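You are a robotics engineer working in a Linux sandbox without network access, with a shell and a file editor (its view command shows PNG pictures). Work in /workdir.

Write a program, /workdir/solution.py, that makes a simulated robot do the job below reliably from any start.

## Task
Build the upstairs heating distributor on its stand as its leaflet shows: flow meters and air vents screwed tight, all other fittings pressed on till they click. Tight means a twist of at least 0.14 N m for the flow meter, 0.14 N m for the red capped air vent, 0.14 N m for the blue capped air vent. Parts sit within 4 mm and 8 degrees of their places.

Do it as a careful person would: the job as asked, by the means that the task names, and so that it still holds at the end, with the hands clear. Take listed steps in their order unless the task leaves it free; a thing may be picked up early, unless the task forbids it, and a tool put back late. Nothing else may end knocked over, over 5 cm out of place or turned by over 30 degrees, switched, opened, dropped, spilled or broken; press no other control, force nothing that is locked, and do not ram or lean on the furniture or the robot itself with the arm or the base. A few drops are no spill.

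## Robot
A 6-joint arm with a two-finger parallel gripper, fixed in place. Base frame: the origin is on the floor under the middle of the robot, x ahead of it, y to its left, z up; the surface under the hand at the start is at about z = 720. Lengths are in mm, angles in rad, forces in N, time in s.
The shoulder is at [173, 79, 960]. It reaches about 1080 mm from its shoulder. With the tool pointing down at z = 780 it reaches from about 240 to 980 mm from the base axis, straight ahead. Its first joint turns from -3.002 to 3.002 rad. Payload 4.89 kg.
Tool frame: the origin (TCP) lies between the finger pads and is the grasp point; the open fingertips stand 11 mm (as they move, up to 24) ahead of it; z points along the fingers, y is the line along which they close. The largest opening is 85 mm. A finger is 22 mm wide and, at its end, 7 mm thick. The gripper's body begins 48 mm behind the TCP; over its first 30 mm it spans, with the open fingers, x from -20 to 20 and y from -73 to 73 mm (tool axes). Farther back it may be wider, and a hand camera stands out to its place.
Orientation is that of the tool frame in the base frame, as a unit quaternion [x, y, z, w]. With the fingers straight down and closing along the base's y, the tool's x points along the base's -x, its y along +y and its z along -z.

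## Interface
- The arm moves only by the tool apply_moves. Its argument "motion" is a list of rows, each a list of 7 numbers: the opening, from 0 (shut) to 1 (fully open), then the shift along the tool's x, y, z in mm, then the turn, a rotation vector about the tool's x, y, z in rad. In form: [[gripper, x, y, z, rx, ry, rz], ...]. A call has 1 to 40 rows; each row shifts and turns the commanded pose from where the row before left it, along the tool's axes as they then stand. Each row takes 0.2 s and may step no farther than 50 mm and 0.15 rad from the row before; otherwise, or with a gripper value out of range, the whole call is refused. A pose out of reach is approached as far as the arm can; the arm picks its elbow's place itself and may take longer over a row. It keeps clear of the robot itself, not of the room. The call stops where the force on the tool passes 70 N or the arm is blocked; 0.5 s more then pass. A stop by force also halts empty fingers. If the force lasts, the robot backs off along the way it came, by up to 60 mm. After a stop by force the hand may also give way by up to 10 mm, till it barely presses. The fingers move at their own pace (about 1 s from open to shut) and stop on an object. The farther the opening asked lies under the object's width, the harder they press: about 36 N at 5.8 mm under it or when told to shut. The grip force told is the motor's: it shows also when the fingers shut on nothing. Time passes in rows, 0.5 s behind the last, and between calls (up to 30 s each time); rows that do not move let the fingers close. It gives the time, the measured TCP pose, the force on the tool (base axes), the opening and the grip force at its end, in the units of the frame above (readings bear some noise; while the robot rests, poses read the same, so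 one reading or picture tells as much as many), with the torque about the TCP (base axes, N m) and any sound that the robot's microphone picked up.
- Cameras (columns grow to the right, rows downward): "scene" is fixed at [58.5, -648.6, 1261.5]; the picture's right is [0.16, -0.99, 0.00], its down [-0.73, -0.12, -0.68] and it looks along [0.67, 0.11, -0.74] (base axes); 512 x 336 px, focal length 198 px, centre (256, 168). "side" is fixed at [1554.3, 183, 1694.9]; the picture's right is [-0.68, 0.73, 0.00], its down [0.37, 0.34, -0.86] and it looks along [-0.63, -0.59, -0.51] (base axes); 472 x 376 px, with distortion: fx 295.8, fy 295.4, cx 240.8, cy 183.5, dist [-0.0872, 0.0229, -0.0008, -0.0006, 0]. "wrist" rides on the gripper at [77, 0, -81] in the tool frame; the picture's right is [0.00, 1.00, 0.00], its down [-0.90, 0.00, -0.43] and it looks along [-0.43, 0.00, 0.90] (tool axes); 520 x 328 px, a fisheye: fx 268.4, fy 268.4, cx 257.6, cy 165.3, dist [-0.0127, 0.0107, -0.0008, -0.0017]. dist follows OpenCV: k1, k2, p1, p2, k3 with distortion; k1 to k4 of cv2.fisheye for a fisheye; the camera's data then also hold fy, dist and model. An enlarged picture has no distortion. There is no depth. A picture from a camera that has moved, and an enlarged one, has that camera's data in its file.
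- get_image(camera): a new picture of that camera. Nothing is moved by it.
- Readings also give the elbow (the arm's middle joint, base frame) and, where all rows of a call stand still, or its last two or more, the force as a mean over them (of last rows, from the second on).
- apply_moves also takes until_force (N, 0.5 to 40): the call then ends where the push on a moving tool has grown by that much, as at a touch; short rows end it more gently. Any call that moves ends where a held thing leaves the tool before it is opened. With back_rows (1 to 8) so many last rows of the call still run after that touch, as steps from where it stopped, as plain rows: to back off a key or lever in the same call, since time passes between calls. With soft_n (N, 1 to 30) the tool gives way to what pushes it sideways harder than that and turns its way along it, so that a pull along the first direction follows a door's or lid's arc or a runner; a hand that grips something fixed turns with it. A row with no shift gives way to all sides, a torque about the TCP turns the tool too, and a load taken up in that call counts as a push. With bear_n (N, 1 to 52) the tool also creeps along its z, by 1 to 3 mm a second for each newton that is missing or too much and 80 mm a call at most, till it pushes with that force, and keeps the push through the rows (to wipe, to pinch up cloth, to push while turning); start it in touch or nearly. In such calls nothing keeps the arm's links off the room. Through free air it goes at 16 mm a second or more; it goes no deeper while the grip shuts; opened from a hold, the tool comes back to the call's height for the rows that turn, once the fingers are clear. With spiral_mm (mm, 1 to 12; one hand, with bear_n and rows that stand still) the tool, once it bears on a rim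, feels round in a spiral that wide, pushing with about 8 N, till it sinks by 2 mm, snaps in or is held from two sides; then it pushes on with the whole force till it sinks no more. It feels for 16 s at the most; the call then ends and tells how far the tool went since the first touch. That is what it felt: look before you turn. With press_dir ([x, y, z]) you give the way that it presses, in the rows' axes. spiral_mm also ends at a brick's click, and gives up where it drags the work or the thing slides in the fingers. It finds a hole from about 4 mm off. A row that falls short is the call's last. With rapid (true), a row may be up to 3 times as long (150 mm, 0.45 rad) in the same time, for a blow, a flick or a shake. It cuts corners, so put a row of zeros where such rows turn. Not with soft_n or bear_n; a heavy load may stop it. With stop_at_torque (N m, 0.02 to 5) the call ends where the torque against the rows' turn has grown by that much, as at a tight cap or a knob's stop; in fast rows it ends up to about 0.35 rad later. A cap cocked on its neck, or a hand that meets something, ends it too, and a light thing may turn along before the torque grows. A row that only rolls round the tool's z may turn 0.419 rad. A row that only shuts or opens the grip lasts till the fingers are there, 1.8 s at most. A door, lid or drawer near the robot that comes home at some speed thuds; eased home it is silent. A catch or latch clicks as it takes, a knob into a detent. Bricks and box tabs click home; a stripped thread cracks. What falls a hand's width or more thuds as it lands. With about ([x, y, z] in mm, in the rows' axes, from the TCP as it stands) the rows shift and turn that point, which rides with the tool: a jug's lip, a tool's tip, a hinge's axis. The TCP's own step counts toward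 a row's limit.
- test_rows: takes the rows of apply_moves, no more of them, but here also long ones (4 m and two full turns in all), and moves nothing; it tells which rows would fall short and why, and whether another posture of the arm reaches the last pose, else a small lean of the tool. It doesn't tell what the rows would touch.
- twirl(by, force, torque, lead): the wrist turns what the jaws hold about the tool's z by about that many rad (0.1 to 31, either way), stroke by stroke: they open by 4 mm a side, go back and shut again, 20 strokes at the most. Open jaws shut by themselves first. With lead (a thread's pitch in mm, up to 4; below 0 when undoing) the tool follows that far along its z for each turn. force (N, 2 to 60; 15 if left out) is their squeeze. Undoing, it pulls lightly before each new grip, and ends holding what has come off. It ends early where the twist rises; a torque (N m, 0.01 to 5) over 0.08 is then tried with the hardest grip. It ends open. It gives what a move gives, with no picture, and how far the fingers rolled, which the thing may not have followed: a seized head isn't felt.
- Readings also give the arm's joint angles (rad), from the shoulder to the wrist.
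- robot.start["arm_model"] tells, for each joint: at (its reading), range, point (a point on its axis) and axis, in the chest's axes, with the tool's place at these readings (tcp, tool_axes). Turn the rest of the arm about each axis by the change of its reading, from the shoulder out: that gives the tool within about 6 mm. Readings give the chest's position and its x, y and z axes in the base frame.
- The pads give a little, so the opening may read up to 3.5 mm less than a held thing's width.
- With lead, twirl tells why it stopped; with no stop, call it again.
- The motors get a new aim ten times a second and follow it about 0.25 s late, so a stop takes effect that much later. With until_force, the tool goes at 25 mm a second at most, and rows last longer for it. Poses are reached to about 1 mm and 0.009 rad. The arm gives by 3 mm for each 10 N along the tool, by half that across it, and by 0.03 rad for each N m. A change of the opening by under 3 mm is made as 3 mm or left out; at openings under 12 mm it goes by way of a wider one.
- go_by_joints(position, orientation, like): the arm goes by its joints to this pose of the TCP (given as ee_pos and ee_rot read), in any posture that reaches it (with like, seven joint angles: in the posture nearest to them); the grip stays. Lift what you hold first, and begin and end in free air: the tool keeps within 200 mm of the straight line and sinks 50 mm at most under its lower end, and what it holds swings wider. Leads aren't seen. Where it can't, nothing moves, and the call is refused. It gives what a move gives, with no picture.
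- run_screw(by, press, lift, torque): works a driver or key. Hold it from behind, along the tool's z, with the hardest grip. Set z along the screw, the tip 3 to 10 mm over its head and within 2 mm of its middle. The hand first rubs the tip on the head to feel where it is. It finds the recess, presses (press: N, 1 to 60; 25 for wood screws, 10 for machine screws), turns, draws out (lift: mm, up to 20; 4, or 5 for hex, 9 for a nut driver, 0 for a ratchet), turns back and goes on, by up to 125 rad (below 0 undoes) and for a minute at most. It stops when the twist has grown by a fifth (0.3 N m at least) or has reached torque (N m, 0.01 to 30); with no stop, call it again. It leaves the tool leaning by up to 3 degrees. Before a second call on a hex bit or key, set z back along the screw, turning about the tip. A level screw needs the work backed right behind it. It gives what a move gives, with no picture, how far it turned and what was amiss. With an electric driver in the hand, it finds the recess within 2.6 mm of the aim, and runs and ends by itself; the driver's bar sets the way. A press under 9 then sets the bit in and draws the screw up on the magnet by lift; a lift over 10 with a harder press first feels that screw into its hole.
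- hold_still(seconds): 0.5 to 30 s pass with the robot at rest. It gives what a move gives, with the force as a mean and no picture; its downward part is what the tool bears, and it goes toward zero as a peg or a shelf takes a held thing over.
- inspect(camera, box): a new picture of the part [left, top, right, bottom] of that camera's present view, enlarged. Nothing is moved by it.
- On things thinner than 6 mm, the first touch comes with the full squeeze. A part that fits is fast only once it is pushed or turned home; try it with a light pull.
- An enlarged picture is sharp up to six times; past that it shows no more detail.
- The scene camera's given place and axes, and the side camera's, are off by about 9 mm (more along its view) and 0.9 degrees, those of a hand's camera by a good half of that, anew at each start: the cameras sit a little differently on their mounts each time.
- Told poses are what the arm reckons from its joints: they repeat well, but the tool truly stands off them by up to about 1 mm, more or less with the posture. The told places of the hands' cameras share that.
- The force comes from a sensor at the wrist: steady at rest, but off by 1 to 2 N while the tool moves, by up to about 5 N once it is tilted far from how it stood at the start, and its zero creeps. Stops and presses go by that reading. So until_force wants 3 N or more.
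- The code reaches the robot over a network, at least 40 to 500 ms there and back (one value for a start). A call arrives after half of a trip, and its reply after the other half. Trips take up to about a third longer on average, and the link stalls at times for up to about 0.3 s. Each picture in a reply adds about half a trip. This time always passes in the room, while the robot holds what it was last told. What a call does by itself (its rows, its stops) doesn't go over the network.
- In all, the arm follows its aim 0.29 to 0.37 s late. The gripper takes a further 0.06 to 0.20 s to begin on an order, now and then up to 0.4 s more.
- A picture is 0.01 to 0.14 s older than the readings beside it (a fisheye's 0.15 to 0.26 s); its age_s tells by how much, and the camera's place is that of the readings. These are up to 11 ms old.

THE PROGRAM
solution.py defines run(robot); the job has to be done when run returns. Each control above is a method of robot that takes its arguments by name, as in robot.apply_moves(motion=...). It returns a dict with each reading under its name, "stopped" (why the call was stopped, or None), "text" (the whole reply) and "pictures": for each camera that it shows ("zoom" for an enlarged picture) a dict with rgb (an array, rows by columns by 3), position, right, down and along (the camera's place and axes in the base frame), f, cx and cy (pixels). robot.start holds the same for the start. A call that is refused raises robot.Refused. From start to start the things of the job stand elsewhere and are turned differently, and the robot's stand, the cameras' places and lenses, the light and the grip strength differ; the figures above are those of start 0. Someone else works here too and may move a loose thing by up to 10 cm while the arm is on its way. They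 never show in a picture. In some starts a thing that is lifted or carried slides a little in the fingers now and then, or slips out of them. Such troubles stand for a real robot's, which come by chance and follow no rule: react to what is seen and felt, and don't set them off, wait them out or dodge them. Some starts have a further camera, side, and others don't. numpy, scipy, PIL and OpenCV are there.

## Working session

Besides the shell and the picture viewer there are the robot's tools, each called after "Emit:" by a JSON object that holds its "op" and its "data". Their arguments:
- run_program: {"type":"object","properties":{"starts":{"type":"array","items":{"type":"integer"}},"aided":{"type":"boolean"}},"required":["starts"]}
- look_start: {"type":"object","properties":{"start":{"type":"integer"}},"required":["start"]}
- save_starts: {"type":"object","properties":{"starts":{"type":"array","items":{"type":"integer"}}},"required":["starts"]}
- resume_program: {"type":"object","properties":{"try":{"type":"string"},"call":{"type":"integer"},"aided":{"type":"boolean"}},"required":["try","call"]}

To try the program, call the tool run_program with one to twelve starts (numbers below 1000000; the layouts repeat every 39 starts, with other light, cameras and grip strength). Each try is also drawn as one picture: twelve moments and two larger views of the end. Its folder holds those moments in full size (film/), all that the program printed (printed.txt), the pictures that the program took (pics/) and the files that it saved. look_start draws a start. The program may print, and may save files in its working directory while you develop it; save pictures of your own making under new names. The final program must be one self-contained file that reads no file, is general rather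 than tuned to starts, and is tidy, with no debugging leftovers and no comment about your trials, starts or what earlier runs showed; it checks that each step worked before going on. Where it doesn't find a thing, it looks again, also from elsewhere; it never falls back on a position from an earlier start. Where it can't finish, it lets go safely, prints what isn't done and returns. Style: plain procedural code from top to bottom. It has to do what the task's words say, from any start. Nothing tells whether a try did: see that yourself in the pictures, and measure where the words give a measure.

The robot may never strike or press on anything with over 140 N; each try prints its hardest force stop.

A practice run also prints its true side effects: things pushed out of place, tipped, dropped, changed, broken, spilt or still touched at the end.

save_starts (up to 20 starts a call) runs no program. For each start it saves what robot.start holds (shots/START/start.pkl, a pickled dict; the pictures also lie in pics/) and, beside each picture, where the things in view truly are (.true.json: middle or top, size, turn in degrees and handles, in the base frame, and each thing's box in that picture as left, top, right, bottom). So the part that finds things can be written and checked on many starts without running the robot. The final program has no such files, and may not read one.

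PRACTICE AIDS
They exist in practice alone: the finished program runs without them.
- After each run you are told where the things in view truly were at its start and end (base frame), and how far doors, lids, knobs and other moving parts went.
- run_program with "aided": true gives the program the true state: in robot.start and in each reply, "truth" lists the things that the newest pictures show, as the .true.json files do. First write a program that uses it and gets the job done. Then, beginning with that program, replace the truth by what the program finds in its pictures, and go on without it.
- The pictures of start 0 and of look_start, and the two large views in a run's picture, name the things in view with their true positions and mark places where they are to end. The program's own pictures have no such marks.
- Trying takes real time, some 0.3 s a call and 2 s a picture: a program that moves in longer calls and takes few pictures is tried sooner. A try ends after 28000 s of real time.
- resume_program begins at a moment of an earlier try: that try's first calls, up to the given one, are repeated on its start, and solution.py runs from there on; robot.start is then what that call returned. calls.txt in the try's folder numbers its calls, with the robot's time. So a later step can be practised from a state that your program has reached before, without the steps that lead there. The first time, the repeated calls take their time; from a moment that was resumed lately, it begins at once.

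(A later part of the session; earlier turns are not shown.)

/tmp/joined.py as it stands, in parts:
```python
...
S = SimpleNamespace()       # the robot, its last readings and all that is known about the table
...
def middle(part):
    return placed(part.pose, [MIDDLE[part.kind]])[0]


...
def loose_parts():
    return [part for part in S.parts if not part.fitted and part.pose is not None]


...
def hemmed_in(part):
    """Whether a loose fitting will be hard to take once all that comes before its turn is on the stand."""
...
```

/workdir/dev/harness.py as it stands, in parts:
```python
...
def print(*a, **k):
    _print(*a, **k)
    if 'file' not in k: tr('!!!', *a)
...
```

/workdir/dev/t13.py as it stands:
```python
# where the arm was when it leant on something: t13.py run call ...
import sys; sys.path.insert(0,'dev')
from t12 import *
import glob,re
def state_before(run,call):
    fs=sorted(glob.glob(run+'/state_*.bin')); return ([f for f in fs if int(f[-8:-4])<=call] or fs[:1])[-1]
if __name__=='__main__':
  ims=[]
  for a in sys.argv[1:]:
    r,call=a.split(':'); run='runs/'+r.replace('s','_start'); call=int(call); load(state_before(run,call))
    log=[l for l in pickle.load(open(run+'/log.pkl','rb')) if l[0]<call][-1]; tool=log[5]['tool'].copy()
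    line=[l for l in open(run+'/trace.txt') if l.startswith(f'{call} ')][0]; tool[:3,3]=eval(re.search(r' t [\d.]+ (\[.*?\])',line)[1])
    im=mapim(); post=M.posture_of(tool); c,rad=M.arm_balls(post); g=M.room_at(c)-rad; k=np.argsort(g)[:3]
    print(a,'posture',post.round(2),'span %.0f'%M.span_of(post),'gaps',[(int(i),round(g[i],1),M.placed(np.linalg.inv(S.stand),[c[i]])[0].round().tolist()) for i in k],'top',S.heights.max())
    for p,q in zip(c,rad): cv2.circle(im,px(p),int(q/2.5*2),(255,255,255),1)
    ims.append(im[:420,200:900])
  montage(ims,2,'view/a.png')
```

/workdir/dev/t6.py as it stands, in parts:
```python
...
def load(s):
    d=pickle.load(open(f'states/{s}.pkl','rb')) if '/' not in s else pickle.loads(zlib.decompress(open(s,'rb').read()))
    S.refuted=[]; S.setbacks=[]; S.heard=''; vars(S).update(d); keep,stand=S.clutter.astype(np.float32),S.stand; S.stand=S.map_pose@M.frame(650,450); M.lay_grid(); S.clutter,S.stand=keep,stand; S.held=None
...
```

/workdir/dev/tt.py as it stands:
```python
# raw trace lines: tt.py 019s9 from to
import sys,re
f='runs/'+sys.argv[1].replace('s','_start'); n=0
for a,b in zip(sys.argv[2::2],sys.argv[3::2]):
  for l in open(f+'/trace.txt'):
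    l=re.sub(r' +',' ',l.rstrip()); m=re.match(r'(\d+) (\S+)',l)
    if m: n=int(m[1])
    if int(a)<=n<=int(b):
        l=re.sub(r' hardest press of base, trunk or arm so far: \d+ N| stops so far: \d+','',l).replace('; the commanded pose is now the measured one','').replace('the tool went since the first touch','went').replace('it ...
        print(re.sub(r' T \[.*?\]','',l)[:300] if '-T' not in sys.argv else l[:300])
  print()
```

View /workdir/view/a.png

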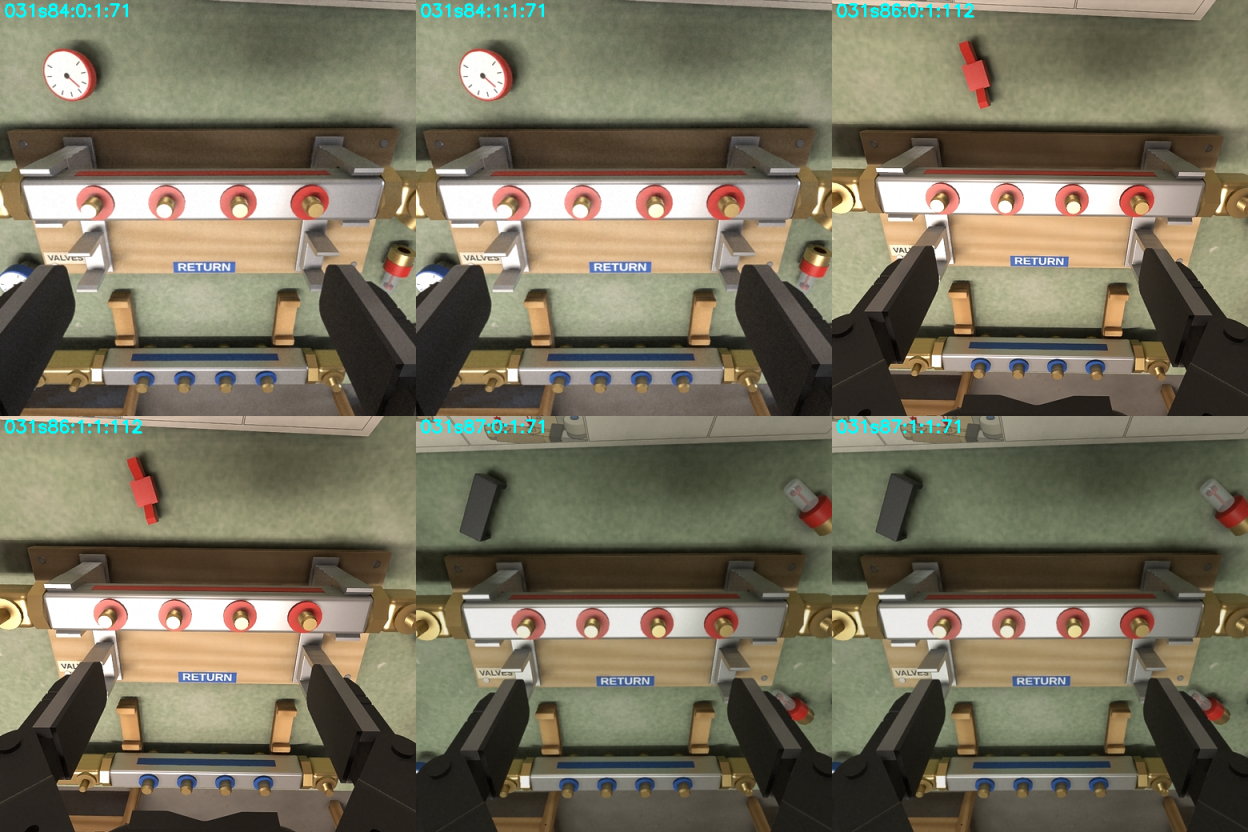

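```bash
cd /workdir && python dev/tv.py runs/031_start90 | cut -c1-200 | grep -v twirl | awk 'NR<75'; echo; python dev/tv.py runs/031_start93 | cut -c1-200 | grep -v twirl | grep -v '^=' | awk 'NR<90'
```

```text
  45 clip to spot c14.5 w 20 16 sw0 from [-222. 21.6] to [-330. 100.] ^0.1 w20.0 ^0.4
  57 clip to spot c45.1 w 55 16 sw0 from [-24.5 -93.6] to [-320. -120.] ^-0.1 w54.5 ^0.1
  75 blue dial to spot c12.3 w 37.5 16 sw0 from [-232.9 -69.4] to [-410. -80.] ^0.2 w37.6 ^-0.1
= 85 flow bar
  87 flow bar final c1.1 w 32 16 sw0 from [-32.9 -151.1] to [-0. 45.] ^-0.4 w32.0 ^-1.4
  bar True[-0.6 44.9 62.] flow bar: [0.3 0.6 -3.5]
= 101 return bar
  103 return bar final c0.0 w 32 16 sw0 from [-33.3 -213.9] to [-0. -45.] ^0.3 w32.0 ^-0.3
  bar True[-0.4 -45.5 29.5] return bar: [0.2 0.5 -4.]
= 117
  119 actuator to spot c15.7 w 40 16 sw60 from [222.1 -261.6] to [-20. -210.]
  121 !!! Setback: the actuator is no longer where it was.
= 122
  124 actuator to spot c18.3 w 40 16 sw60 from [222.3 -261.6] to [-20. -210.] ^0.3 w39.6 ^-0.4
= 134 ^-0.3 w32.0
  144 meter [311.7 -243.9] 989 axis [0.6 0.8] ^-0.7
  149  to [287.6 -226.1] (np.float64(8.7), (array([143.4, 0. , 11. ,]), np.float64(0.0), 30, np.float64(10.0), np.float64(29.5))) ^-0.0
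  bar True[0.2 -45.4 29.5] return bar: [-0.1 -0. -4.]
= 157
  161 !!! search meter (array([292.9, -226.6, 13.]), 'meter: [0.7 -0.6 0.] yaw 154.0 vs 72 tilt 91 vs 90')
= 161
  163 meter to spot c40.2 w 58 16 sw112 from [293.2 -226.7] to [225.5 15.6] ^0.6 w58.4 ^-0.1
= 173 return bar
= 179 clip
  181 clip final c3.1 w 55 16 sw0 from [-331.7 99.3] to [-114.1 -45.7] ^0.1 w54.5 ^0.7 heard: snap STOP ^-1.0
= 193 clip
  195 clip final c2.2 w 55 16 sw0 from [-320.7 12.1] to [114.5 -45.2] ^-0.0 w54.5 ^9.6 ^0.4 heard: snap ^-1.0
= 209 clip
  211 clip final c3.1 w 55 16 sw0 from [-263. 218.7] to [-114.9 44.8] ^-0.2 w54.5 ^0.8 heard: snap STOP ^-1.0
= 223 clip
  225 clip final c2.2 w 55 16 sw0 from [-319.3 -121.2] to [113.7 45.] ^0.5 w54.5 ^0.9 heard: snap ^-0.6
= 243 blue vent
  245 blue vent to spot c15.0 w 30 16 sw38 from [-394.3 -241.4] to [-310. -140.] ^0.7 w29.6 ^-0.3
  257 blue vent final c0.0 w 30 16 sw0 from [-310. -140.] to [157.2 -45.1] ^-0.5 w30.0 ^5.7
= 269 red vent
  271 red vent to spot c31.8 w 30 16 sw90 from [267.7 71.9] to [278.5 103.5] ^-0.3 w29.6 ^0.3
  283 red vent to spot c16.7 w 30 16 sw60 from [267.6 80.1] to [310. 120.] ^0.4 w29.6 ^-0.9
  295 red vent final c0.0 w 30 16 sw0 from [310.1 119.9] to [156.4 45.] ^-0.1 w30.0 ^6.3
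= 307 meter
  309 meter to spot c14.2 w 26 16 sw60 from [359.4 34.4] to [450. 80.] ^0.4 w26.0 ^-0.1
  321 meter final c0.0 w 26 16 sw0 from [450.7 80.4] to [-75.6 44.8] ^-0.1 w25.6 ^6.6
= 333 meter
  335 meter to spot c13.8 w 26 16 sw60 from [250.2 -0.3] to [270. 20.] ^-0.3 w25.6 ^-0.7
  347 meter final c0.0 w 26 16 sw0 from [270. 20.] to [-25.6 44.8] ^1.0 w25.6 ^6.3
= 359 meter
  361 meter to spot c12.8 w 26 16 sw60 from [353.8 -101.9] to [270. 50.] ^0.9 w26.0 ^-0.0
  373 meter final c0.0 w 26 16 sw0 from [270.5 50.] to [24.4 44.9] ^-0.2 w25.6 ^6.4
= 385 meter
  387 !!! Setback: the fingers find no way to the meter.
  390 !!! Setback: the fingers find no way to the meter.
  393 !!! Setback: the fingers find no way to the meter.
  396 !!! Setback: the fingers find no way to the meter.
  399 !!! Setback: the fingers find no way to the meter.
  402 !!! Setback: the fingers find no way to the meter.
  405 !!! Setback: the fingers find no way to the meter.
  408 !!! Setback: the fingers find no way to the meter.
  411 !!! Setback: the fingers find no way to the meter.
  414 !!! Setback: the fingers find no way to the meter.
  417 !!! Setback: the fingers find no way to the meter.
  420 !!! Setback: the fingers find no way to the meter.
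  423 !!! Setback: the fingers find no way to the meter.
  426 !!! Setback: the fingers find no way to the meter.
  429 !!! Setback: the fingers find no way to the meter.
  432 !!! Setback: the fingers find no way to the meter.
  434 !!! Not done. Still to be put on: meter, actuator, actuator, actuator, actuator, blue handle, red handle, blue dial, red dial
  434 !!! filled 11 t 1574.3 cpu 141 wall 1641


  45 actuator to spot c39.0 w 40 9 sw75 from [127.6 148.6] to [255.4 225.3] ^25.2
  49 !!! Setback: a finger met something beside the actuator.
  52 actuator to spot c21.2 w 40 9 sw60 from [130.7 142.8] to [320. 200.] ^17.0
  56 !!! Setback: a finger met something beside the actuator.
  59 blue handle to spot c32.9 w 54 16 sw90 from [-208.9 26.9] to [-382. -39.9] ^0.8 w53.9 ^0.1
  71 flow bar final c0.0 w 32 16 sw0 from [-33.4 -150.6] to [0. 45.] ^-0.7 w31.9 ^1.5
  bar True[0.3 44.4 62.] flow bar: [0. 0.7 -3.5]
  87 return bar final c0.3 w 32 16 sw7 from [24.1 -278.9] to [0. -45.] ^0.1 w31.9 ^-1.0
  bar True[-0.4 -45.4 29.5] return bar: [0.4 0.8 -4.]
  103 clip final c3.1 w 55 16 sw0 from [-403.2 125.5] to [-114.7 -45.4] ^0.4 w54.3 ^-6.6 ^-6.8 ^-6.6 ^-6.7 ^-3.8 ^-7.9 ^-1.7
  127 !!! Setback: the clip did not click.
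  130 clip final c6.0 w 55 16 sw0 from [-113.1 -46.6] to [-114.7 -45.4] ^-1.0 w54.3 ^3.5 ^1.8 heard: snap STOP ^2.1
  146 clip final c3.2 w 55 16 sw0 from [-276.7 -99.9] to [113.9 -45.4] ^0.5 w54.3 ^0.4 heard: snap ^-1.2
  160 clip final c8.6 w 55 16 sw0 from [-275.7 7.9] to [-114. 43.9] ^-0.0 w54.3 ^1.0 heard: snap STOP ^-0.3
  174 clip final c33.8 w 55 9 sw0 from [-211.8 -266.9] to [114.6 44.9] ^0.8 w54.3 ^4.7 heard: snap STOP ^3.3
  188 blue vent to spot c14.9 w 30 16 sw60 from [-284.8 -235.5] to [-270. -170.] ^0.4 w29.7 [196 set_down/lower LEFT]
  196 !!! Setback: the blue vent left the fingers.
  201 !!! search blue vent (array([-270.8, -169.8, 25.]), 'blue vent: [0.6 0.7 0.] yaw -147.0 vs 8 tilt 0 vs 0')
  203 blue vent final c0.0 w 30 16 sw0 from [-271.1 -168.7] to [156.6 -45.4] ^-0.9 w29.7 ^6.0
  217 red vent to spot c15.7 w 30 16 sw60 from [403.2 107.6] to [390. 260.] ^-0.4 w29.9 ^-0.5
  229 red vent final c0.0 w 30 16 sw0 from [389.2 260.3] to [157.3 45.] ^-0.1 w29.7 ^13.0 spiral29.7  [-1.6, -0.4, -6.7] SANK
  244 meter to spot c18.3 w 26 16 sw60 from [456.2 41.8] to [250. -120.]
  248 !!! Setback: the arm could not go down.
  249 !!! Setback: the hand could not rise.
  250 !!! Setback: the hand could not rise.
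  252 !!! Setback: something was in the way of the arm.
  254 !!! Setback: something was in the way of the arm.
  257 meter to spot c27.5 w 26 16 sw60 from [456. 42.2] to [250. -120.]
  261 !!! Setback: the arm could not go down.
  262 !!! Setback: the hand could not rise.
  263 !!! Setback: the hand could not rise.
  264 !!! Setback: the hand could not rise.
  266 !!! Setback: something was in the way of the arm.
  269 meter to spot c30.4 w 26 16 sw98 from [255.4 -210.7] to [171.5 -155.4] ^-0.3 w25.5 ^0.1
  281 meter to spot c12.6 w 26 16 sw60 from [199.8 -148.] to [190. -150.] ^-0.1 w25.5 ^-0.6
  293 meter final c0.0 w 26 16 sw0 from [190.3 -150.3] to [-74.7 44.1] ^-0.1 w25.5 ^6.5
  307 meter to spot c30.5 w 26 16 sw90 from [235.1 35.7] to [276.6 48.2] ^-0.1 w26.0 ^0.0
  319 meter to spot c13.6 w 26 16 sw60 from [272.3 19.7] to [250. -120.] ^0.4 w25.5 heard: thud stopped in row 30: the held  [326 set_down/bring/travel LEFT]
  326 !!! Setback: the meter left the fingers.
  331 !!! search meter (array([324.3, -183.1, 13.]), 'meter: [1.7 0. 0.] yaw -107.0 vs -17 tilt 91 vs 90')
  333 meter to spot c30.5 w 26 16 sw98 from [324.7 -183.7] to [275.4 -106.] ^-0.1 w25.5 ^-0.7
  345 meter to spot c13.0 w 26 16 sw60 from [250.7 -118.7] to [200. -150.] ^0.2 w25.5 ^0.4
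  357 meter final c0.0 w 26 16 sw0 from [199.3 -150.4] to [-24.7 44.3] ^-0.3 w25.5 ^6.3
  371 meter to spot c30.6 w 26 16 sw105 from [237.6 96.8] to [266.2 68.3] ^0.5 w25.5 ^0.1
  383 meter to spot c13.2 w 26 16 sw60 from [258.1 41.] to [190. -150.] ^0.3 w25.5 ^-0.5
  395 meter final c0.0 w 26 16 sw0 from [188.8 -149.6] to [25.3 44.5] ^-0.6 w25.3 ^6.5
  409 meter to spot c31.2 w 26 16 sw90 from [456.1 42.9] to [466.2 128.3] ^-0.7 w25.5 ^0.0
  421 meter to spot c13.2 w 26 16 sw60 from [457.7 100.6] to [330. 210.] ^-0.4 w25.5 ^-0.3
  433 meter final c0.0 w 26 16 sw0 from [328.9 210.2] to [75.3 44.7] ^-0.1 w25.5 ^6.4
  447 actuator to spot c13.6 w 40 16 sw45 from [382.4 26.8] to [410. 20.] ^-0.1 w40.0 ^-0.1
  459 actuator final c0.0 w 40 16 sw0 from [410.4 20.9] to [-75.4 -45.4] ^-0.3 w39.6 ^1.5 heard: snap STOP ^0.4
  473 actuator to spot c14.2 w 40 16 sw60 from [336.3 93.1] to [320. 90.] ^0.1 w39.6 ^0.5
  485 actuator final c0.0 w 40 16 sw0 from [320.1 89.6] to [-25.4 -45.4] ^-0.6 w39.6 ^1.9 heard: snap STOP ^0.6
  499 actuator to spot c31.1 w 40 16 sw90 from [334.2 -54.6] to [332.8 -27.7] ^-0.3 w39.6 ^0.0
  511 actuator to spot c13.0 w 40 16 sw52 from [317.6 -49.1] to [300. -50.] ^0.2 w39.2 ^6.1
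  523 actuator final c0.0 w 40 16 sw0 from [298.5 -50.9] to [24.6 -45.4] ^-0.2 w39.6 ^1.9 heard: snap STOP ^0.4
  537 actuator to spot c65.6 w 40 16 sw75 from [127.7 147.6] to [238.1 152.8] ^0.3 w56.3 w64.9
  543 !!! Setback: the fingers did not shut on the actuator as they should.
  548 !!! search actuator (array([125.8, 140.3, 20.]), 'actuator: [0.4 -0.8 0.] yaw 117.0 vs -153 tilt 91 vs 90')
  550 !!! Setback: the fingers find no way to the actuator.
  553 !!! Setback: the fingers find no way to the actuator.
  556 !!! Setback: the fingers find no way to the actuator.
  559 !!! Setback: the fingers find no way to the actuator.
  562 !!! Setback: the fingers find no way to the actuator.
  565 !!! Setback: the fingers find no way to the actuator.
  568 !!! Setback: the fingers find no way to the actuator.
  571 !!! Setback: the fingers find no way to the actuator.
  574 !!! Setback: the fingers find no way to the actuator.
  577 !!! Setback: the fingers find no way to the actuator.
  580 !!! Setback: the fingers find no way to the actuator.
  583 !!! Setback: the fingers find no way to the actuator.
  586 actuator to spot c67.0 w 40 9 sw120 from [127.8 139.5] to [224.8 124.5] ^43.2
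  590 !!! Setback: a finger met something beside the actuator.
  593 !!! Setback: the fingers find no way to the actuator.
  595 !!! Not done. Still to be put on: actuator, blue handle, red handle, blue dial, red dial
  595 !!! filled 15 t 1864.3 cpu 181 wall 2070
```

```bash
cd /workdir && python dev/tv.py runs/031_start94 | cut -c1-200 | grep -v twirl | grep -v '^=' | awk '/actuator/{f=1} f' | head -70; python dev/pv.py 031s90:386,389 031s93:44,47,51,536 c=3 s=.7
```

```text
  388 actuator to spot c13.5 w 40 16 sw52 from [344.9 174.1] to [280. 80.]
  390 !!! Setback: the actuator is no longer where it was.
  393 actuator to spot c16.5 w 40 16 sw52 from [344.8 174.2] to [280. 80.]
  395 !!! Setback: the actuator is no longer where it was.
  398 actuator to spot c16.7 w 40 16 sw60 from [360.3 -127.1] to [270. -10.] ^0.7 w39.5 ^-0.5
  410 actuator final c0.0 w 40 16 sw0 from [270.5 -10.] to [-75.3 -44.6] ^0.1 w39.2 ^1.4 heard: snap STOP ^0.5
  424 actuator to spot c17.5 w 40 16 sw45 from [344.2 174.1] to [280. 140.] ^-0.0 w39.2 ^-0.4
  436 actuator final c0.0 w 40 16 sw0 from [280.5 139.5] to [-25.3 -44.6] ^-0.2 w39.5 ^7.1 heard: snap STOP ^5.9
  450 actuator to spot c31.4 w 40 16 sw90 from [271. -124.9] to [251.8 -48.2] ^-0.1 w39.5 ^27.5 ^27.5
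  459 !!! Setback: something lies where the actuator was to go. ^27.7 ^27.6 | rc467 FALSE  recheck False None
  475 !!! search actuator (array([552.8, -114.3, 20.]), 'actuator: [-194.3 -205.5 5.] yaw -41.0 vs 47 tilt 180 vs 90')
  477 actuator to spot c33.5 w 40 16 sw82 from [44.6 114.6] to [188. 136.6] ^-0.6 w39.5 ^0.0
  489 actuator to spot c13.1 w 40 16 sw52 from [212.1 148.2] to [220. 150.] ^0.4 w39.2 ^-0.6
  501 actuator final c0.0 w 40 16 sw0 from [221.1 150.5] to [24.7 -44.6] ^0.4 w39.5 ^1.5 heard: snap STOP ^0.4
  563 !!! search actuator (array([270.7, -121.2, 25.8]), 'actuator: [0.2 -0.9 -0.8] yaw -41.0 vs -4 tilt 180 vs 0')
  565 actuator final c0.0 w 40 16 sw0 from [271.2 -123.3] to [74.7 -44.6] ^-0.3 w39.2 [571 take/back_off LEFT]
  571 !!! Setback: the actuator left the fingers.
  576 !!! search actuator (array([272.2, -124.7, 25.8]), 'actuator: [-0.4 -0.5 -0.8] yaw -44.0 vs 10 tilt 180 vs 0')
  578 actuator final c0.0 w 40 16 sw0 from [269.4 -125.1] to [74.7 -44.6] ^-0.1 w38.9 ^12.5 spiral38.9  [-5.2, -1.9, 0.0]
  587 !!! Setback: the actuator did not find its stud. ^0.3
  594 actuator final c0.0 w 40 16 sw0 from [273.8 -123.7] to [74.7 -44.6]
  596 !!! Setback: the actuator is no longer where it was.
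  599 actuator final c0.0 w 40 16 sw0 from [273.6 -124.3] to [74.7 -44.6] ^0.7 w39.2 ^12.4 spiral39.2  [-5.1, -1.2, 0.0]
  608 !!! Setback: the actuator did not find its stud. ^0.1
  615 actuator final c0.0 w 40 16 sw0 from [269.9 -125.2] to [74.7 -44.6] ^0.1 w39.5 ^12.7 spiral39.5  [-5.2, -1.8, -0.1]
  624 !!! Setback: the actuator did not find its stud. ^-0.5
  631 actuator final c0.1 w 40 16 sw0 from [269.9 -122.8] to [74.7 -44.6] ^-0.5 w39.2 ^12.5 spiral39.2  [1.6, -5.1, 0.0]
  640 !!! Setback: the actuator did not find its stud. ^0.0
  647 actuator final c0.2 w 40 16 sw15 from [269.9 -124.7] to [74.7 -44.6] ^0.2 w39.5 ^12.6 spiral39.5  [2.0, -5.3, -0.1]
  656 !!! Setback: the actuator did not find its stud. ^0.2
  663 actuator final c0.3 w 40 16 sw15 from [272.7 -123.8] to [74.7 -44.6] ^0.0 w39.2 ^12.4 spiral39.2  [1.3, -5.8, 0.0]
  672 !!! Setback: the actuator did not find its stud. ^0.1
  679 actuator final c0.3 w 40 16 sw15 from [270.3 -126.4] to [74.7 -44.6]
  681 !!! Setback: the actuator is no longer where it was.
  684 actuator final c0.3 w 40 16 sw15 from [272. -125.5] to [74.7 -44.6] ^0.4 w39.5 ^12.4 spiral39.5  [-5.2, -1.8, 0.0]
  693 !!! Setback: the actuator did not find its stud. ^0.0
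  700 actuator final c0.4 w 40 16 sw15 from [271. -126.9] to [74.7 -44.6]
  702 !!! Setback: the actuator is no longer where it was.
  705 actuator final c0.4 w 40 16 sw15 from [269.7 -124.7] to [74.7 -44.6]
  707 !!! Setback: the actuator is no longer where it was. | rc710 FALSE  recheck False None
  711 !!! Not done. Still to be put on: actuator, blue handle, red handle, blue dial, red dial
  711 !!! filled 15 t 2329.5 cpu 181 wall 2475
```

View /workdir/view/a.png

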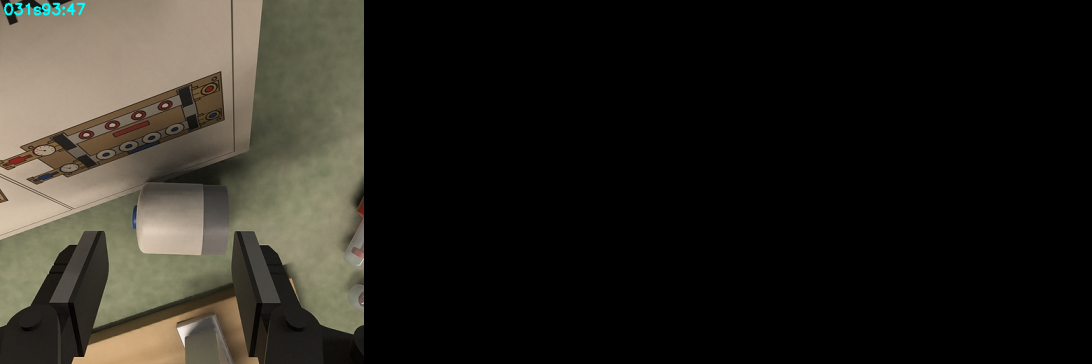

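```bash
cd /workdir && grep -h picture runs/031_start90/trace.txt | awk '$1>380 && $1<392' | cut -c1-80;  python dev/tt.py 031s94 448 468 | cut -c1-200; python dev/pv.py 031s90:387 031s94:450,452,467,469,565 c=3 s=.8
```

```text
387 recheck/look_at/picture picture 
390 recheck/look_at/picture picture 
448 press_on/let_go/back_off 5 t 1616.7 [643.3, -324.0, 889.2] F [0.0, 0.7, -1.7] w 49.3
=== checkpoint 448 actuator cpu 139 wall 1786
449 recheck/look_at/travel 11 t 1621.8 [900.4, -166.6, 838.4] F [0.6, 0.3, -1.0] w 85.1
450 recheck/look_at/picture picture
 recheck True actuator:  [-0.7 -0.5 0. ] yaw -30.0 vs -30 tilt 91 vs 90
--- move actuator to spot cost 31.4 w 40 16 swing 90 from [ 271. -124.9 20. ] to [251.8 -48.2 20. ]
451 take/travel 1 t 1625.2 [912.3, -173.5, 810.5] F [1.1, -0.7, -1.1] w 56.0
452 take/picture picture
453 take/sweep 1 t 1627.2 [912.5, -173.7, 800.3] F [0.4, -0.1, -1.1] w 56.0
454 take/lower 9 {uf: 7} t 1630.4 [912.1, -173.7, 750.5] F [0.8, 0.0, -0.4] w 56.0
 above -0.1
455 take/grip 1 t 1632.7 [912.1, -173.8, 750.6] F [1.5, 0.1, -0.4] w 39.5
456 take/back_off 5 t 1634.6 [912.7, -173.7, 810.4] F [0.9, 0.4, -2.0] w 39.5
457 set_down/bring/travel 15 t 1638.7 [841.6, -102.2, 780.4] F [0.3, 0.5, -2.2] w 39.5
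458 set_down/lower 12 {uf: 4} t 1639.9 [841.7, -102.1, 778.1] F [0.6, 0.1, -1.0] w 39.5 STOP
 above 27.5
459 set_down/lower 12 {uf: 8} t 1641.2 [841.8, -102.1, 778.1] F [0.9, 0.4, -0.7] w 39.5 STOP
 above 27.5
!!! Setback: something lies where the actuator was to go.
460 recover/back_off 5 t 1643.0 [842.0, -102.1, 838.2] F [0.5, -0.1, -1.7] w 39.5
461 set_down/bring/travel 15 t 1647.0 [912.3, -172.9, 780.9] F [-0.3, 0.4, -1.6] w 39.5
462 recover/set_down/lower 12 {uf: 4} t 1648.3 [912.5, -173.0, 778.3] F [0.3, 0.5, -0.3] w 39.5 STOP
 above 27.7
463 recover/set_down/lower 12 {uf: 8} t 1649.7 [912.5, -173.1, 778.2] F [1.2, 1.2, 0.1] w 39.5 STOP
 above 27.6
464 set_down/let_go/grip 1 t 1651.1 [912.5, -173.1, 778.2] F [0.5, 1.6, -0.4] w 49.6
465 set_down/let_go/back_off 5 t 1653.0 [912.5, -173.0, 838.1] F [0.5, 1.0, -1.1] w 49.6
466 recheck/look_at/travel 1 t 1656.1 [902.2, -168.6, 838.5] F [0.8, 0.5, -0.7] w 85.1
467 recheck/look_at/picture picture
 recheck False None
468 search/look_at/travel 4 t 1658.9 [831.6, -139.4, 1001.8] F [0.8, 0.0, -1.6] w 85.1
```

View /workdir/view/a.png

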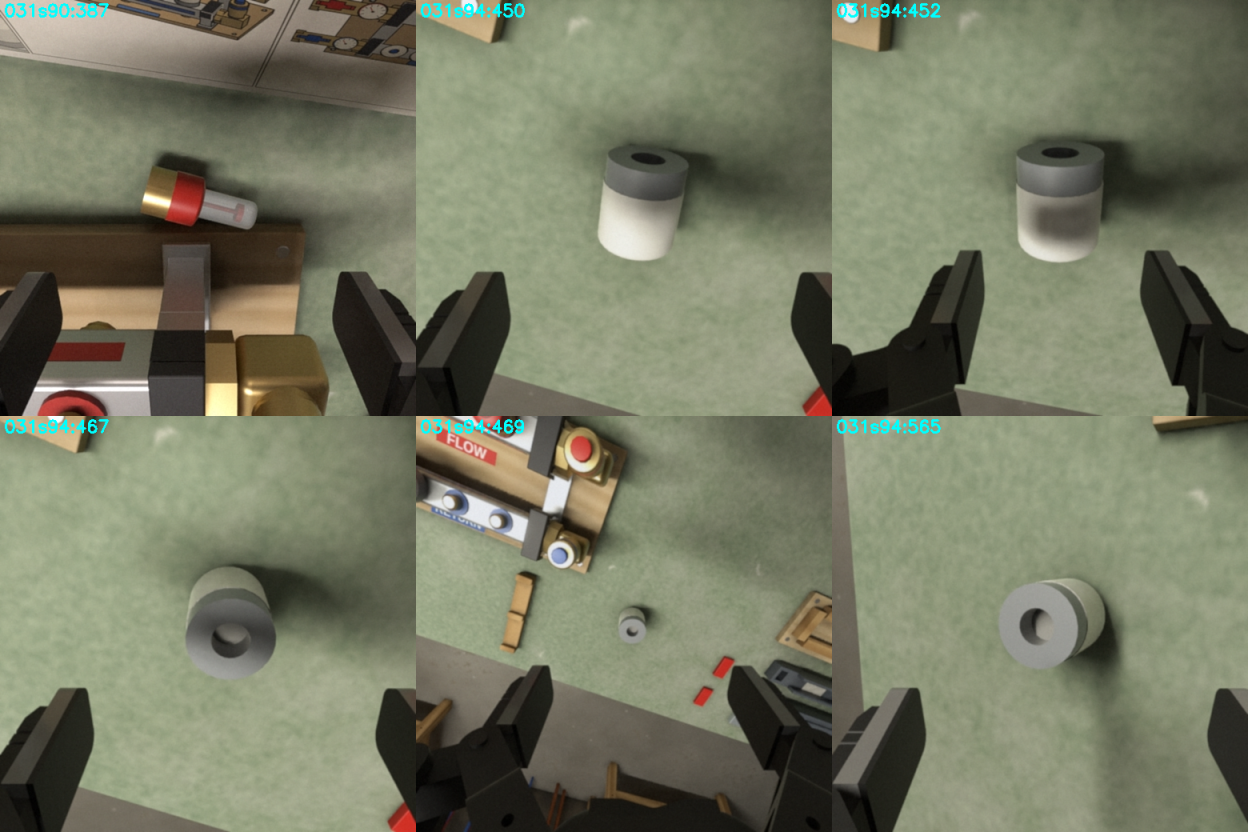

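```bash
cd /workdir && cat > dev/t15.py <<'EOF'
# where the parts were believed to be, at each checkpoint: t15.py run kind
import sys; sys.path.insert(0,'dev')
from t13 import *
run='runs/'+sys.argv[1].replace('s','_start'); last=None
for f in sorted(glob.glob(run+'/state_*.bin')):
    load(f); now=[None if p.pose is None else sp(M.middle(p)).tolist() for p in S.parts if p.kind==sys.argv[2] and not p.fitted]
    if now!=last: print(f[-8:-4],now,[M.hemmed_in(p) for p in M.loose_parts() if p.kind==sys.argv[2]])
    last=now
EOF
python dev/t15.py 031s90 meter; python dev/t15.py 031s93 actuator; python dev/tt.py 031s90 40 46 68 76 | cut -c1-200
```

```text
0085 [[124.0, 98.0], [360.0, 34.0], [309.0, -241.0], [354.0, -101.0]] [True, False, False, False]
0157 [[124.0, 98.0], [360.0, 34.0], None, [354.0, -101.0]] [True, False, False]
0161 [[124.0, 98.0], [360.0, 34.0], [293.0, -227.0], [354.0, -101.0]] [True, False, False, False]
0173 [[124.0, 98.0], [360.0, 34.0], [250.0, 0.0], [354.0, -101.0]] [True, False, False, False]
0179 [[123.0, 98.0], [360.0, 34.0], [250.0, 0.0], [354.0, -101.0]] [True, False, False, False]
0333 [[123.0, 98.0], [250.0, 0.0], [354.0, -101.0]] [True, False, False]
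0359 [[123.0, 98.0], [354.0, -101.0]] [True, False]
0385 [[123.0, 98.0]] [True]
0069 [[334.0, -54.0], [338.0, 95.0], [382.0, 27.0], [132.0, 145.0]] [False, False, False, False]
0471 [[334.0, -54.0], [338.0, 95.0], [132.0, 145.0]] [False, False, False]
0497 [[334.0, -54.0], [132.0, 145.0]] [False, False]
0535 [[132.0, 145.0]] [False]
40 scan/view_from/sweep 6 t 82.0 [681.1, -404.4, 1052.1] F [0.3, 0.1, 0.0] w 85.2
41 scan/view_from/picture picture
42 scan/view_from/sweep 20 t 88.3 [647.5, -324.8, 1056.9] F [-0.7, 0.7, -0.1] w 85.2
43 scan/view_from/picture picture
44 recheck/look_at/travel 8 t 122.1 [453.8, -426.9, 831.5] F [-0.1, 0.0, 0.4] w 85.2
45 recheck/look_at/picture picture
 recheck True clip:  [-0.5 -0.6 -0.5] yaw -26.0 vs -26 tilt 0 vs 0
--- move clip to spot cost 14.5 w 20 16 swing 0 from [-222. 21.6 11.5] to [-330. 100. 0.]
46 clear_site/take/travel 1 t 126.1 [456.3, -417.9, 815.8] F [-0.5, -0.2, -0.4] w 35.6

68 recheck/look_at/travel 15 t 180.7 [643.3, -111.2, 831.7] F [-0.3, 0.4, 0.6] w 85.2
69 recheck/look_at/picture picture
 recheck True meter:  [0.1 0.2 0. ] yaw 28.0 vs 29 tilt 91 vs 90
70 recheck/look_at/travel 1 t 184.4 [643.2, -111.4, 831.6] F [-0.4, 0.3, 0.6] w 85.2
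71 recheck/look_at/picture picture
 recheck True meter:  [0.1 0.2 0. ] yaw 28.0 vs 29 tilt 91 vs 90
72 recheck/look_at/travel 1 t 188.2 [643.2, -111.4, 831.6] F [-0.2, 0.4, 0.5] w 85.2
73 recheck/look_at/picture picture
 recheck True meter:  [-0. 0.1 0. ] yaw 28.0 vs 29 tilt 91 vs 90
74 recheck/look_at/travel 12 t 195.2 [503.7, -490.0, 833.4] F [-0.2, 0.8, 0.6] w 85.2
75 recheck/look_at/picture picture
 recheck True blue dial: no truth
--- move blue dial to spot cost 12.3 w 37.5 16 swing 0 from [-232.9 -69.4 14. ] to [-410. -80. 0.]
76 clear_site/take/travel 3 t 199.2 [513.3, -489.8, 815.5] F [-1.4, 0.2, 0.1] w 53.2
```

```bash
cd /workdir && for r in runs/031_start*; do echo "== $r"; python dev/tv.py $r | grep -E '!!!' | grep -v -E 'no way to|search return bar False|did not find its stud' | cut -c1-150 | sed 's/(array(//; s/Setback: //' | head -12; done
```

```text
== runs/031_start79
  237 !!! search meter [255.2, 145.2, 13.]), 'meter: [1.4 1. 0.] yaw -9.0 vs 81 tilt 91 vs 90')
  597 !!! filled 20 t 2044.9 cpu 151 wall 2134
== runs/031_start82
  67 !!! something lies where the red handle was to go. ^-0.1
  83 !!! something lies where the red handle was to go. ^2.0
  152 !!! search clip [-335. , 58.7, 11.5]), 'clip: [0.8 0.9 -0.5] yaw 76.0 vs -104 tilt 0 vs 0')
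  306 !!! the meter left the fingers.
  311 !!! search meter [1.8, -145.8, 29.]), 'meter: [0.4 -0.3 0.] yaw -150.0 vs 2 tilt 0 vs 0')
  320 !!! the meter left the fingers.
  325 !!! search meter [35.6, -114.5, 13.]), 'meter: [0.1 -0.5 0.] yaw -137.0 vs -46 tilt 91 vs 90')
  411 !!! the meter left the fingers.
  416 !!! search meter [187.5, -208.3, 29.]), 'meter: [-0.1 0.4 0.] yaw -130.0 vs 16 tilt 0 vs 0')
  438 !!! the actuator left the fingers.
  443 !!! search actuator [262.1, -121.3, 20.]), 'actuator: [-0.1 0.1 0.] yaw 54.0 vs 136 tilt 91 vs 90')
  616 !!! filled 20 t 1948.3 cpu 160 wall 2102
== runs/031_start83
  61 !!! search clip [-196.8, 107.5, 11.5]), 'clip: [2. 0.4 -0.5] yaw -46.0 vs -46 tilt 0 vs 0')
  86 !!! the return bar left the fingers.
  697 !!! Not done. Still to be put on: return bar, clip, clip, clip, clip, blue vent, red vent, meter, meter, meter, meter, actuator, actuator, actua
  697 !!! filled 1 t 1324.9 cpu 77 wall 1750
== runs/031_start84
  95 !!! the arm could not go down.
  96 !!! the hand could not rise.
  103 !!! the arm could not go down.
  104 !!! the hand could not rise.
  343 !!! the meter left the fingers.
  348 !!! search meter [247.9, 12.5, 13.]), 'meter: [-0.1 1.2 0.] yaw -3.0 vs 88 tilt 91 vs 90')
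  497 !!! the actuator left the fingers.
  502 !!! search actuator [131.9, 153.5, 20.]), 'actuator: [-0.4 -0.5 0.] yaw 112.0 vs 21 tilt 91 vs 90')
  523 !!! the actuator left the fingers.
  528 !!! search actuator [220.9, 74.3, 20.]), 'actuator: [-0.3 0.6 0.] yaw 111.0 vs 21 tilt 91 vs 90')
  549 !!! there is no clear way for the arm. ^-0.0
  655 !!! filled 20 t 2015.2 cpu 162 wall 2176
== runs/031_start86
  59 !!! the blue vent is no longer where it was.
  555 !!! filled 20 t 1985.6 cpu 145 wall 2053
== runs/031_start87
  79 !!! the return bar left the fingers.
  84 !!! search return bar [-34.6, -215. , 34.4]), 'return bar: [0.5 0.8 -4.4] yaw 45.0 vs 45 tilt 0 vs 0')
  116 !!! the meter is no longer where it was.
  123 !!! search meter [311.8, -257.3, 13.]), 'meter: [0.9 -0.6 0.] yaw 167.0 vs 79 tilt 91 vs 90')
  474 !!! the actuator left the fingers.
  479 !!! search actuator [313.2, 198.1, 20.]), 'actuator: [-0.7 -0.2 0.] yaw 84.0 vs -7 tilt 91 vs 90')
  521 !!! the actuator is no longer where it was.
  638 !!! filled 20 t 2152.1 cpu 156 wall 2172
== runs/031_start88
  569 !!! filled 20 t 1851.7 cpu 142 wall 2044
== runs/031_start89
  108 !!! the return bar does not lie right in its cradles.
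  296 !!! the meter left the fingers.
  301 !!! search meter [284.7, -75.5, 29.]), 'meter: [-0.2 1.5 0.] yaw 99.0 vs 2 tilt 0 vs 0')
  335 !!! the meter left the fingers.
  340 !!! search meter [263.2, -106.4, 13.]), 'meter: [0.2 0.5 0.] yaw 37.0 vs -50 tilt 91 vs 90')
  527 !!! the actuator left the fingers.
  532 !!! search actuator [250.3, -149.2, 25.8]), 'actuator: [0. 1.8 -0.8] yaw -79.0 vs 10 tilt 0 vs 0')
  608 !!! the red handle left the fingers.
  613 !!! search red handle [18.8, -213.7, 12.]), 'red handle: no truth')
  662 !!! filled 20 t 2372.8 cpu 155 wall 2324
== runs/031_start90
  121 !!! the actuator is no longer where it was.
  161 !!! search meter [292.9, -226.6, 13.]), 'meter: [0.7 -0.6 0.] yaw 154.0 vs 72 tilt 91 vs 90')
  434 !!! Not done. Still to be put on: meter, actuator, actuator, actuator, actuator, blue handle, red handle, blue dial, red dial
  434 !!! filled 11 t 1574.3 cpu 141 wall 1641
== runs/031_start92
  51 !!! there is no clear way for the arm.
  52 !!! there is no clear way for the arm.
  53 !!! there is no clear way for the arm. ^26.8
  119 !!! the arm could not go down.
  120 !!! the hand could not rise.
  127 !!! the arm could not go down.
  128 !!! the hand could not rise.
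  569 !!! filled 20 t 2098.1 cpu 142 wall 2236
== runs/031_start93
  49 !!! a finger met something beside the actuator.
  56 !!! a finger met something beside the actuator.
  127 !!! the clip did not click.
  196 !!! the blue vent left the fingers.
  201 !!! search blue vent [-270.8, -169.8, 25.]), 'blue vent: [0.6 0.7 0.] yaw -147.0 vs 8 tilt 0 vs 0')
  248 !!! the arm could not go down.
  249 !!! the hand could not rise.
  250 !!! the hand could not rise.
  252 !!! something was in the way of the arm.
  254 !!! something was in the way of the arm.
  261 !!! the arm could not go down.
  262 !!! the hand could not rise.
== runs/031_start94
  87 !!! the fingers did not shut on the meter as they should.
  92 !!! search meter [142.1, 115.2, 13.]), 'meter: [0.3 -0.9 0.] yaw -21.0 vs -109 tilt 91 vs 90')
  202 !!! the red vent left the fingers.
  207 !!! search red vent [263.6, 61.1, 15.]), 'red vent: [0.2 -0.7 0.] yaw 127.0 vs 52 tilt 91 vs 90')
  367 !!! the meter left the fingers.
  372 !!! search meter [268.9, 62.5, 29.]), 'meter: [-0.6 -0.4 0.] yaw -5.0 vs 9 tilt 0 vs 0')
  390 !!! the actuator is no longer where it was.
  395 !!! the actuator is no longer where it was.
  459 !!! something lies where the actuator was to go. ^27.7 ^27.6 | rc467 FALSE  recheck False None
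  475 !!! search actuator [552.8, -114.3, 20.]), 'actuator: [-194.3 -205.5 5.] yaw -41.0 vs 47 tilt 180 vs 90')
  563 !!! search actuator [270.7, -121.2, 25.8]), 'actuator: [0.2 -0.9 -0.8] yaw -41.0 vs -4 tilt 180 vs 0')
  571 !!! the actuator left the fingers.
```

```bash
cd /workdir && grep -l "leant on" runs/*/trace.txt | tr '\n' ' '; echo; grep -h "leant on" runs/031_start84/trace.txt runs/031_start92/trace.txt | cut -c1-420 | head -6; head -5 runs/031_start84/calls.txt; python - <<'EOF'
import pickle,numpy as np
np.set_printoptions(precision=3,suppress=True)
d=pickle.load(open('/workdir/shots/0/start.pkl','rb')); print(d.keys()); print(d['arm_model'])
EOF
```

```text
runs/019_start13/trace.txt runs/019_start3/trace.txt runs/021_start13/trace.txt runs/031_start84/trace.txt runs/031_start92/trace.txt runs/031_start93/trace.txt 
95 draw_in/take/lower 9 {'until_force': 7} t 218.8 [975.4, -293.4, 753.8] F [0.5, -0.6, -2.3] T [-0.06, -0.07, -0.07] w 46.4 the upper arm leant on something, up to 28 N
96 recover/back_off 5  t 220.6 [975.3, -292.8, 809.3] F [0.1, -0.2, -2.7] T [-0.13, -0.12, -0.07] w 46.4 the upper arm leant on something, up to 29 N
103 draw_in/take/lower 9 {'until_force': 7} t 237.5 [976.1, -293.1, 754.7] F [0.5, -0.4, -1.9] T [-0.07, -0.04, -0.08] w 46.4 the upper arm leant on something, up to 33 N
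104 recover/back_off 5  t 239.4 [975.2, -292.6, 809.7] F [0.3, -0.6, -2.5] T [-0.09, -0.09, -0.07] w 46.4 the upper arm leant on something, up to 33 N
119 draw_in/take/lower 9 {'until_force': 7} t 325.9 [1007.5, -151.8, 755.4] F [-0.6, -0.5, 0.4] T [0.02, -0.04, 0.03] w 42.2 the upper arm leant on something, up to 9 N
120 recover/back_off 5  t 328.0 [992.7, -146.7, 811.7] F [-0.4, -0.6, -0.6] T [0.07, -0.09, 0.01] w 42.2 the upper arm leant on something, up to 9 N
1 1.3 s apply_moves
2 3.8 s apply_moves
3 4.4 s inspect
4 5.5 s apply_moves
5 10.6 s apply_moves
dict_keys(['stopped', 'text', 't', 'ee_pos', 'ee_rot', 'ft_force', 'torque', 'width', 'finger_force', 'joint angles', 'elbow', 'chest position', 'chest axes', 'pictures', 'arm_model'])
{'at': [-0.95941, 0.16127, 0.0, 1.62089, 1.78216, 1.56992, -0.96063], 'range': [[-2.96706, 2.96706], [-1.65806, 1.95477], [0.0, 0.0], [0.03491, 2.86234], [-1.15192, 4.76475], [-2.96706, 2.96706], [-3.05433, 3.05433]], 'point': [[60.0, 0.0, 0.0], [173.0, 79.2, 0.0], [173.0, 79.2, 0.0], [104.9, -51.9, 419.5], [324.9, -365.7, 337.2], [428.9, -292.8, 337.2], [486.4, -374.6, 237.2]], 'axis': [[0.0, 0.0, 1.0], [0.8188, 0.574, 0.0], [0.0, 0.0, 0.0], [0.8188, 0.574, 0.0], [-0.8188, -0.574, 0.0], [-0.574, 0.8188, 0.0], [0.0007, 0.0005, -1.0]], 'slides': [False, False, False, False, False, False, False], 'tcp': [486.5, -374.6, 95.2], 'tool_axes': [[-1.0, -0.0012, -0.0007], [-0.0012, 1.0, 0.0005], [0.0007, 0.0005, -1.0]]}
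```

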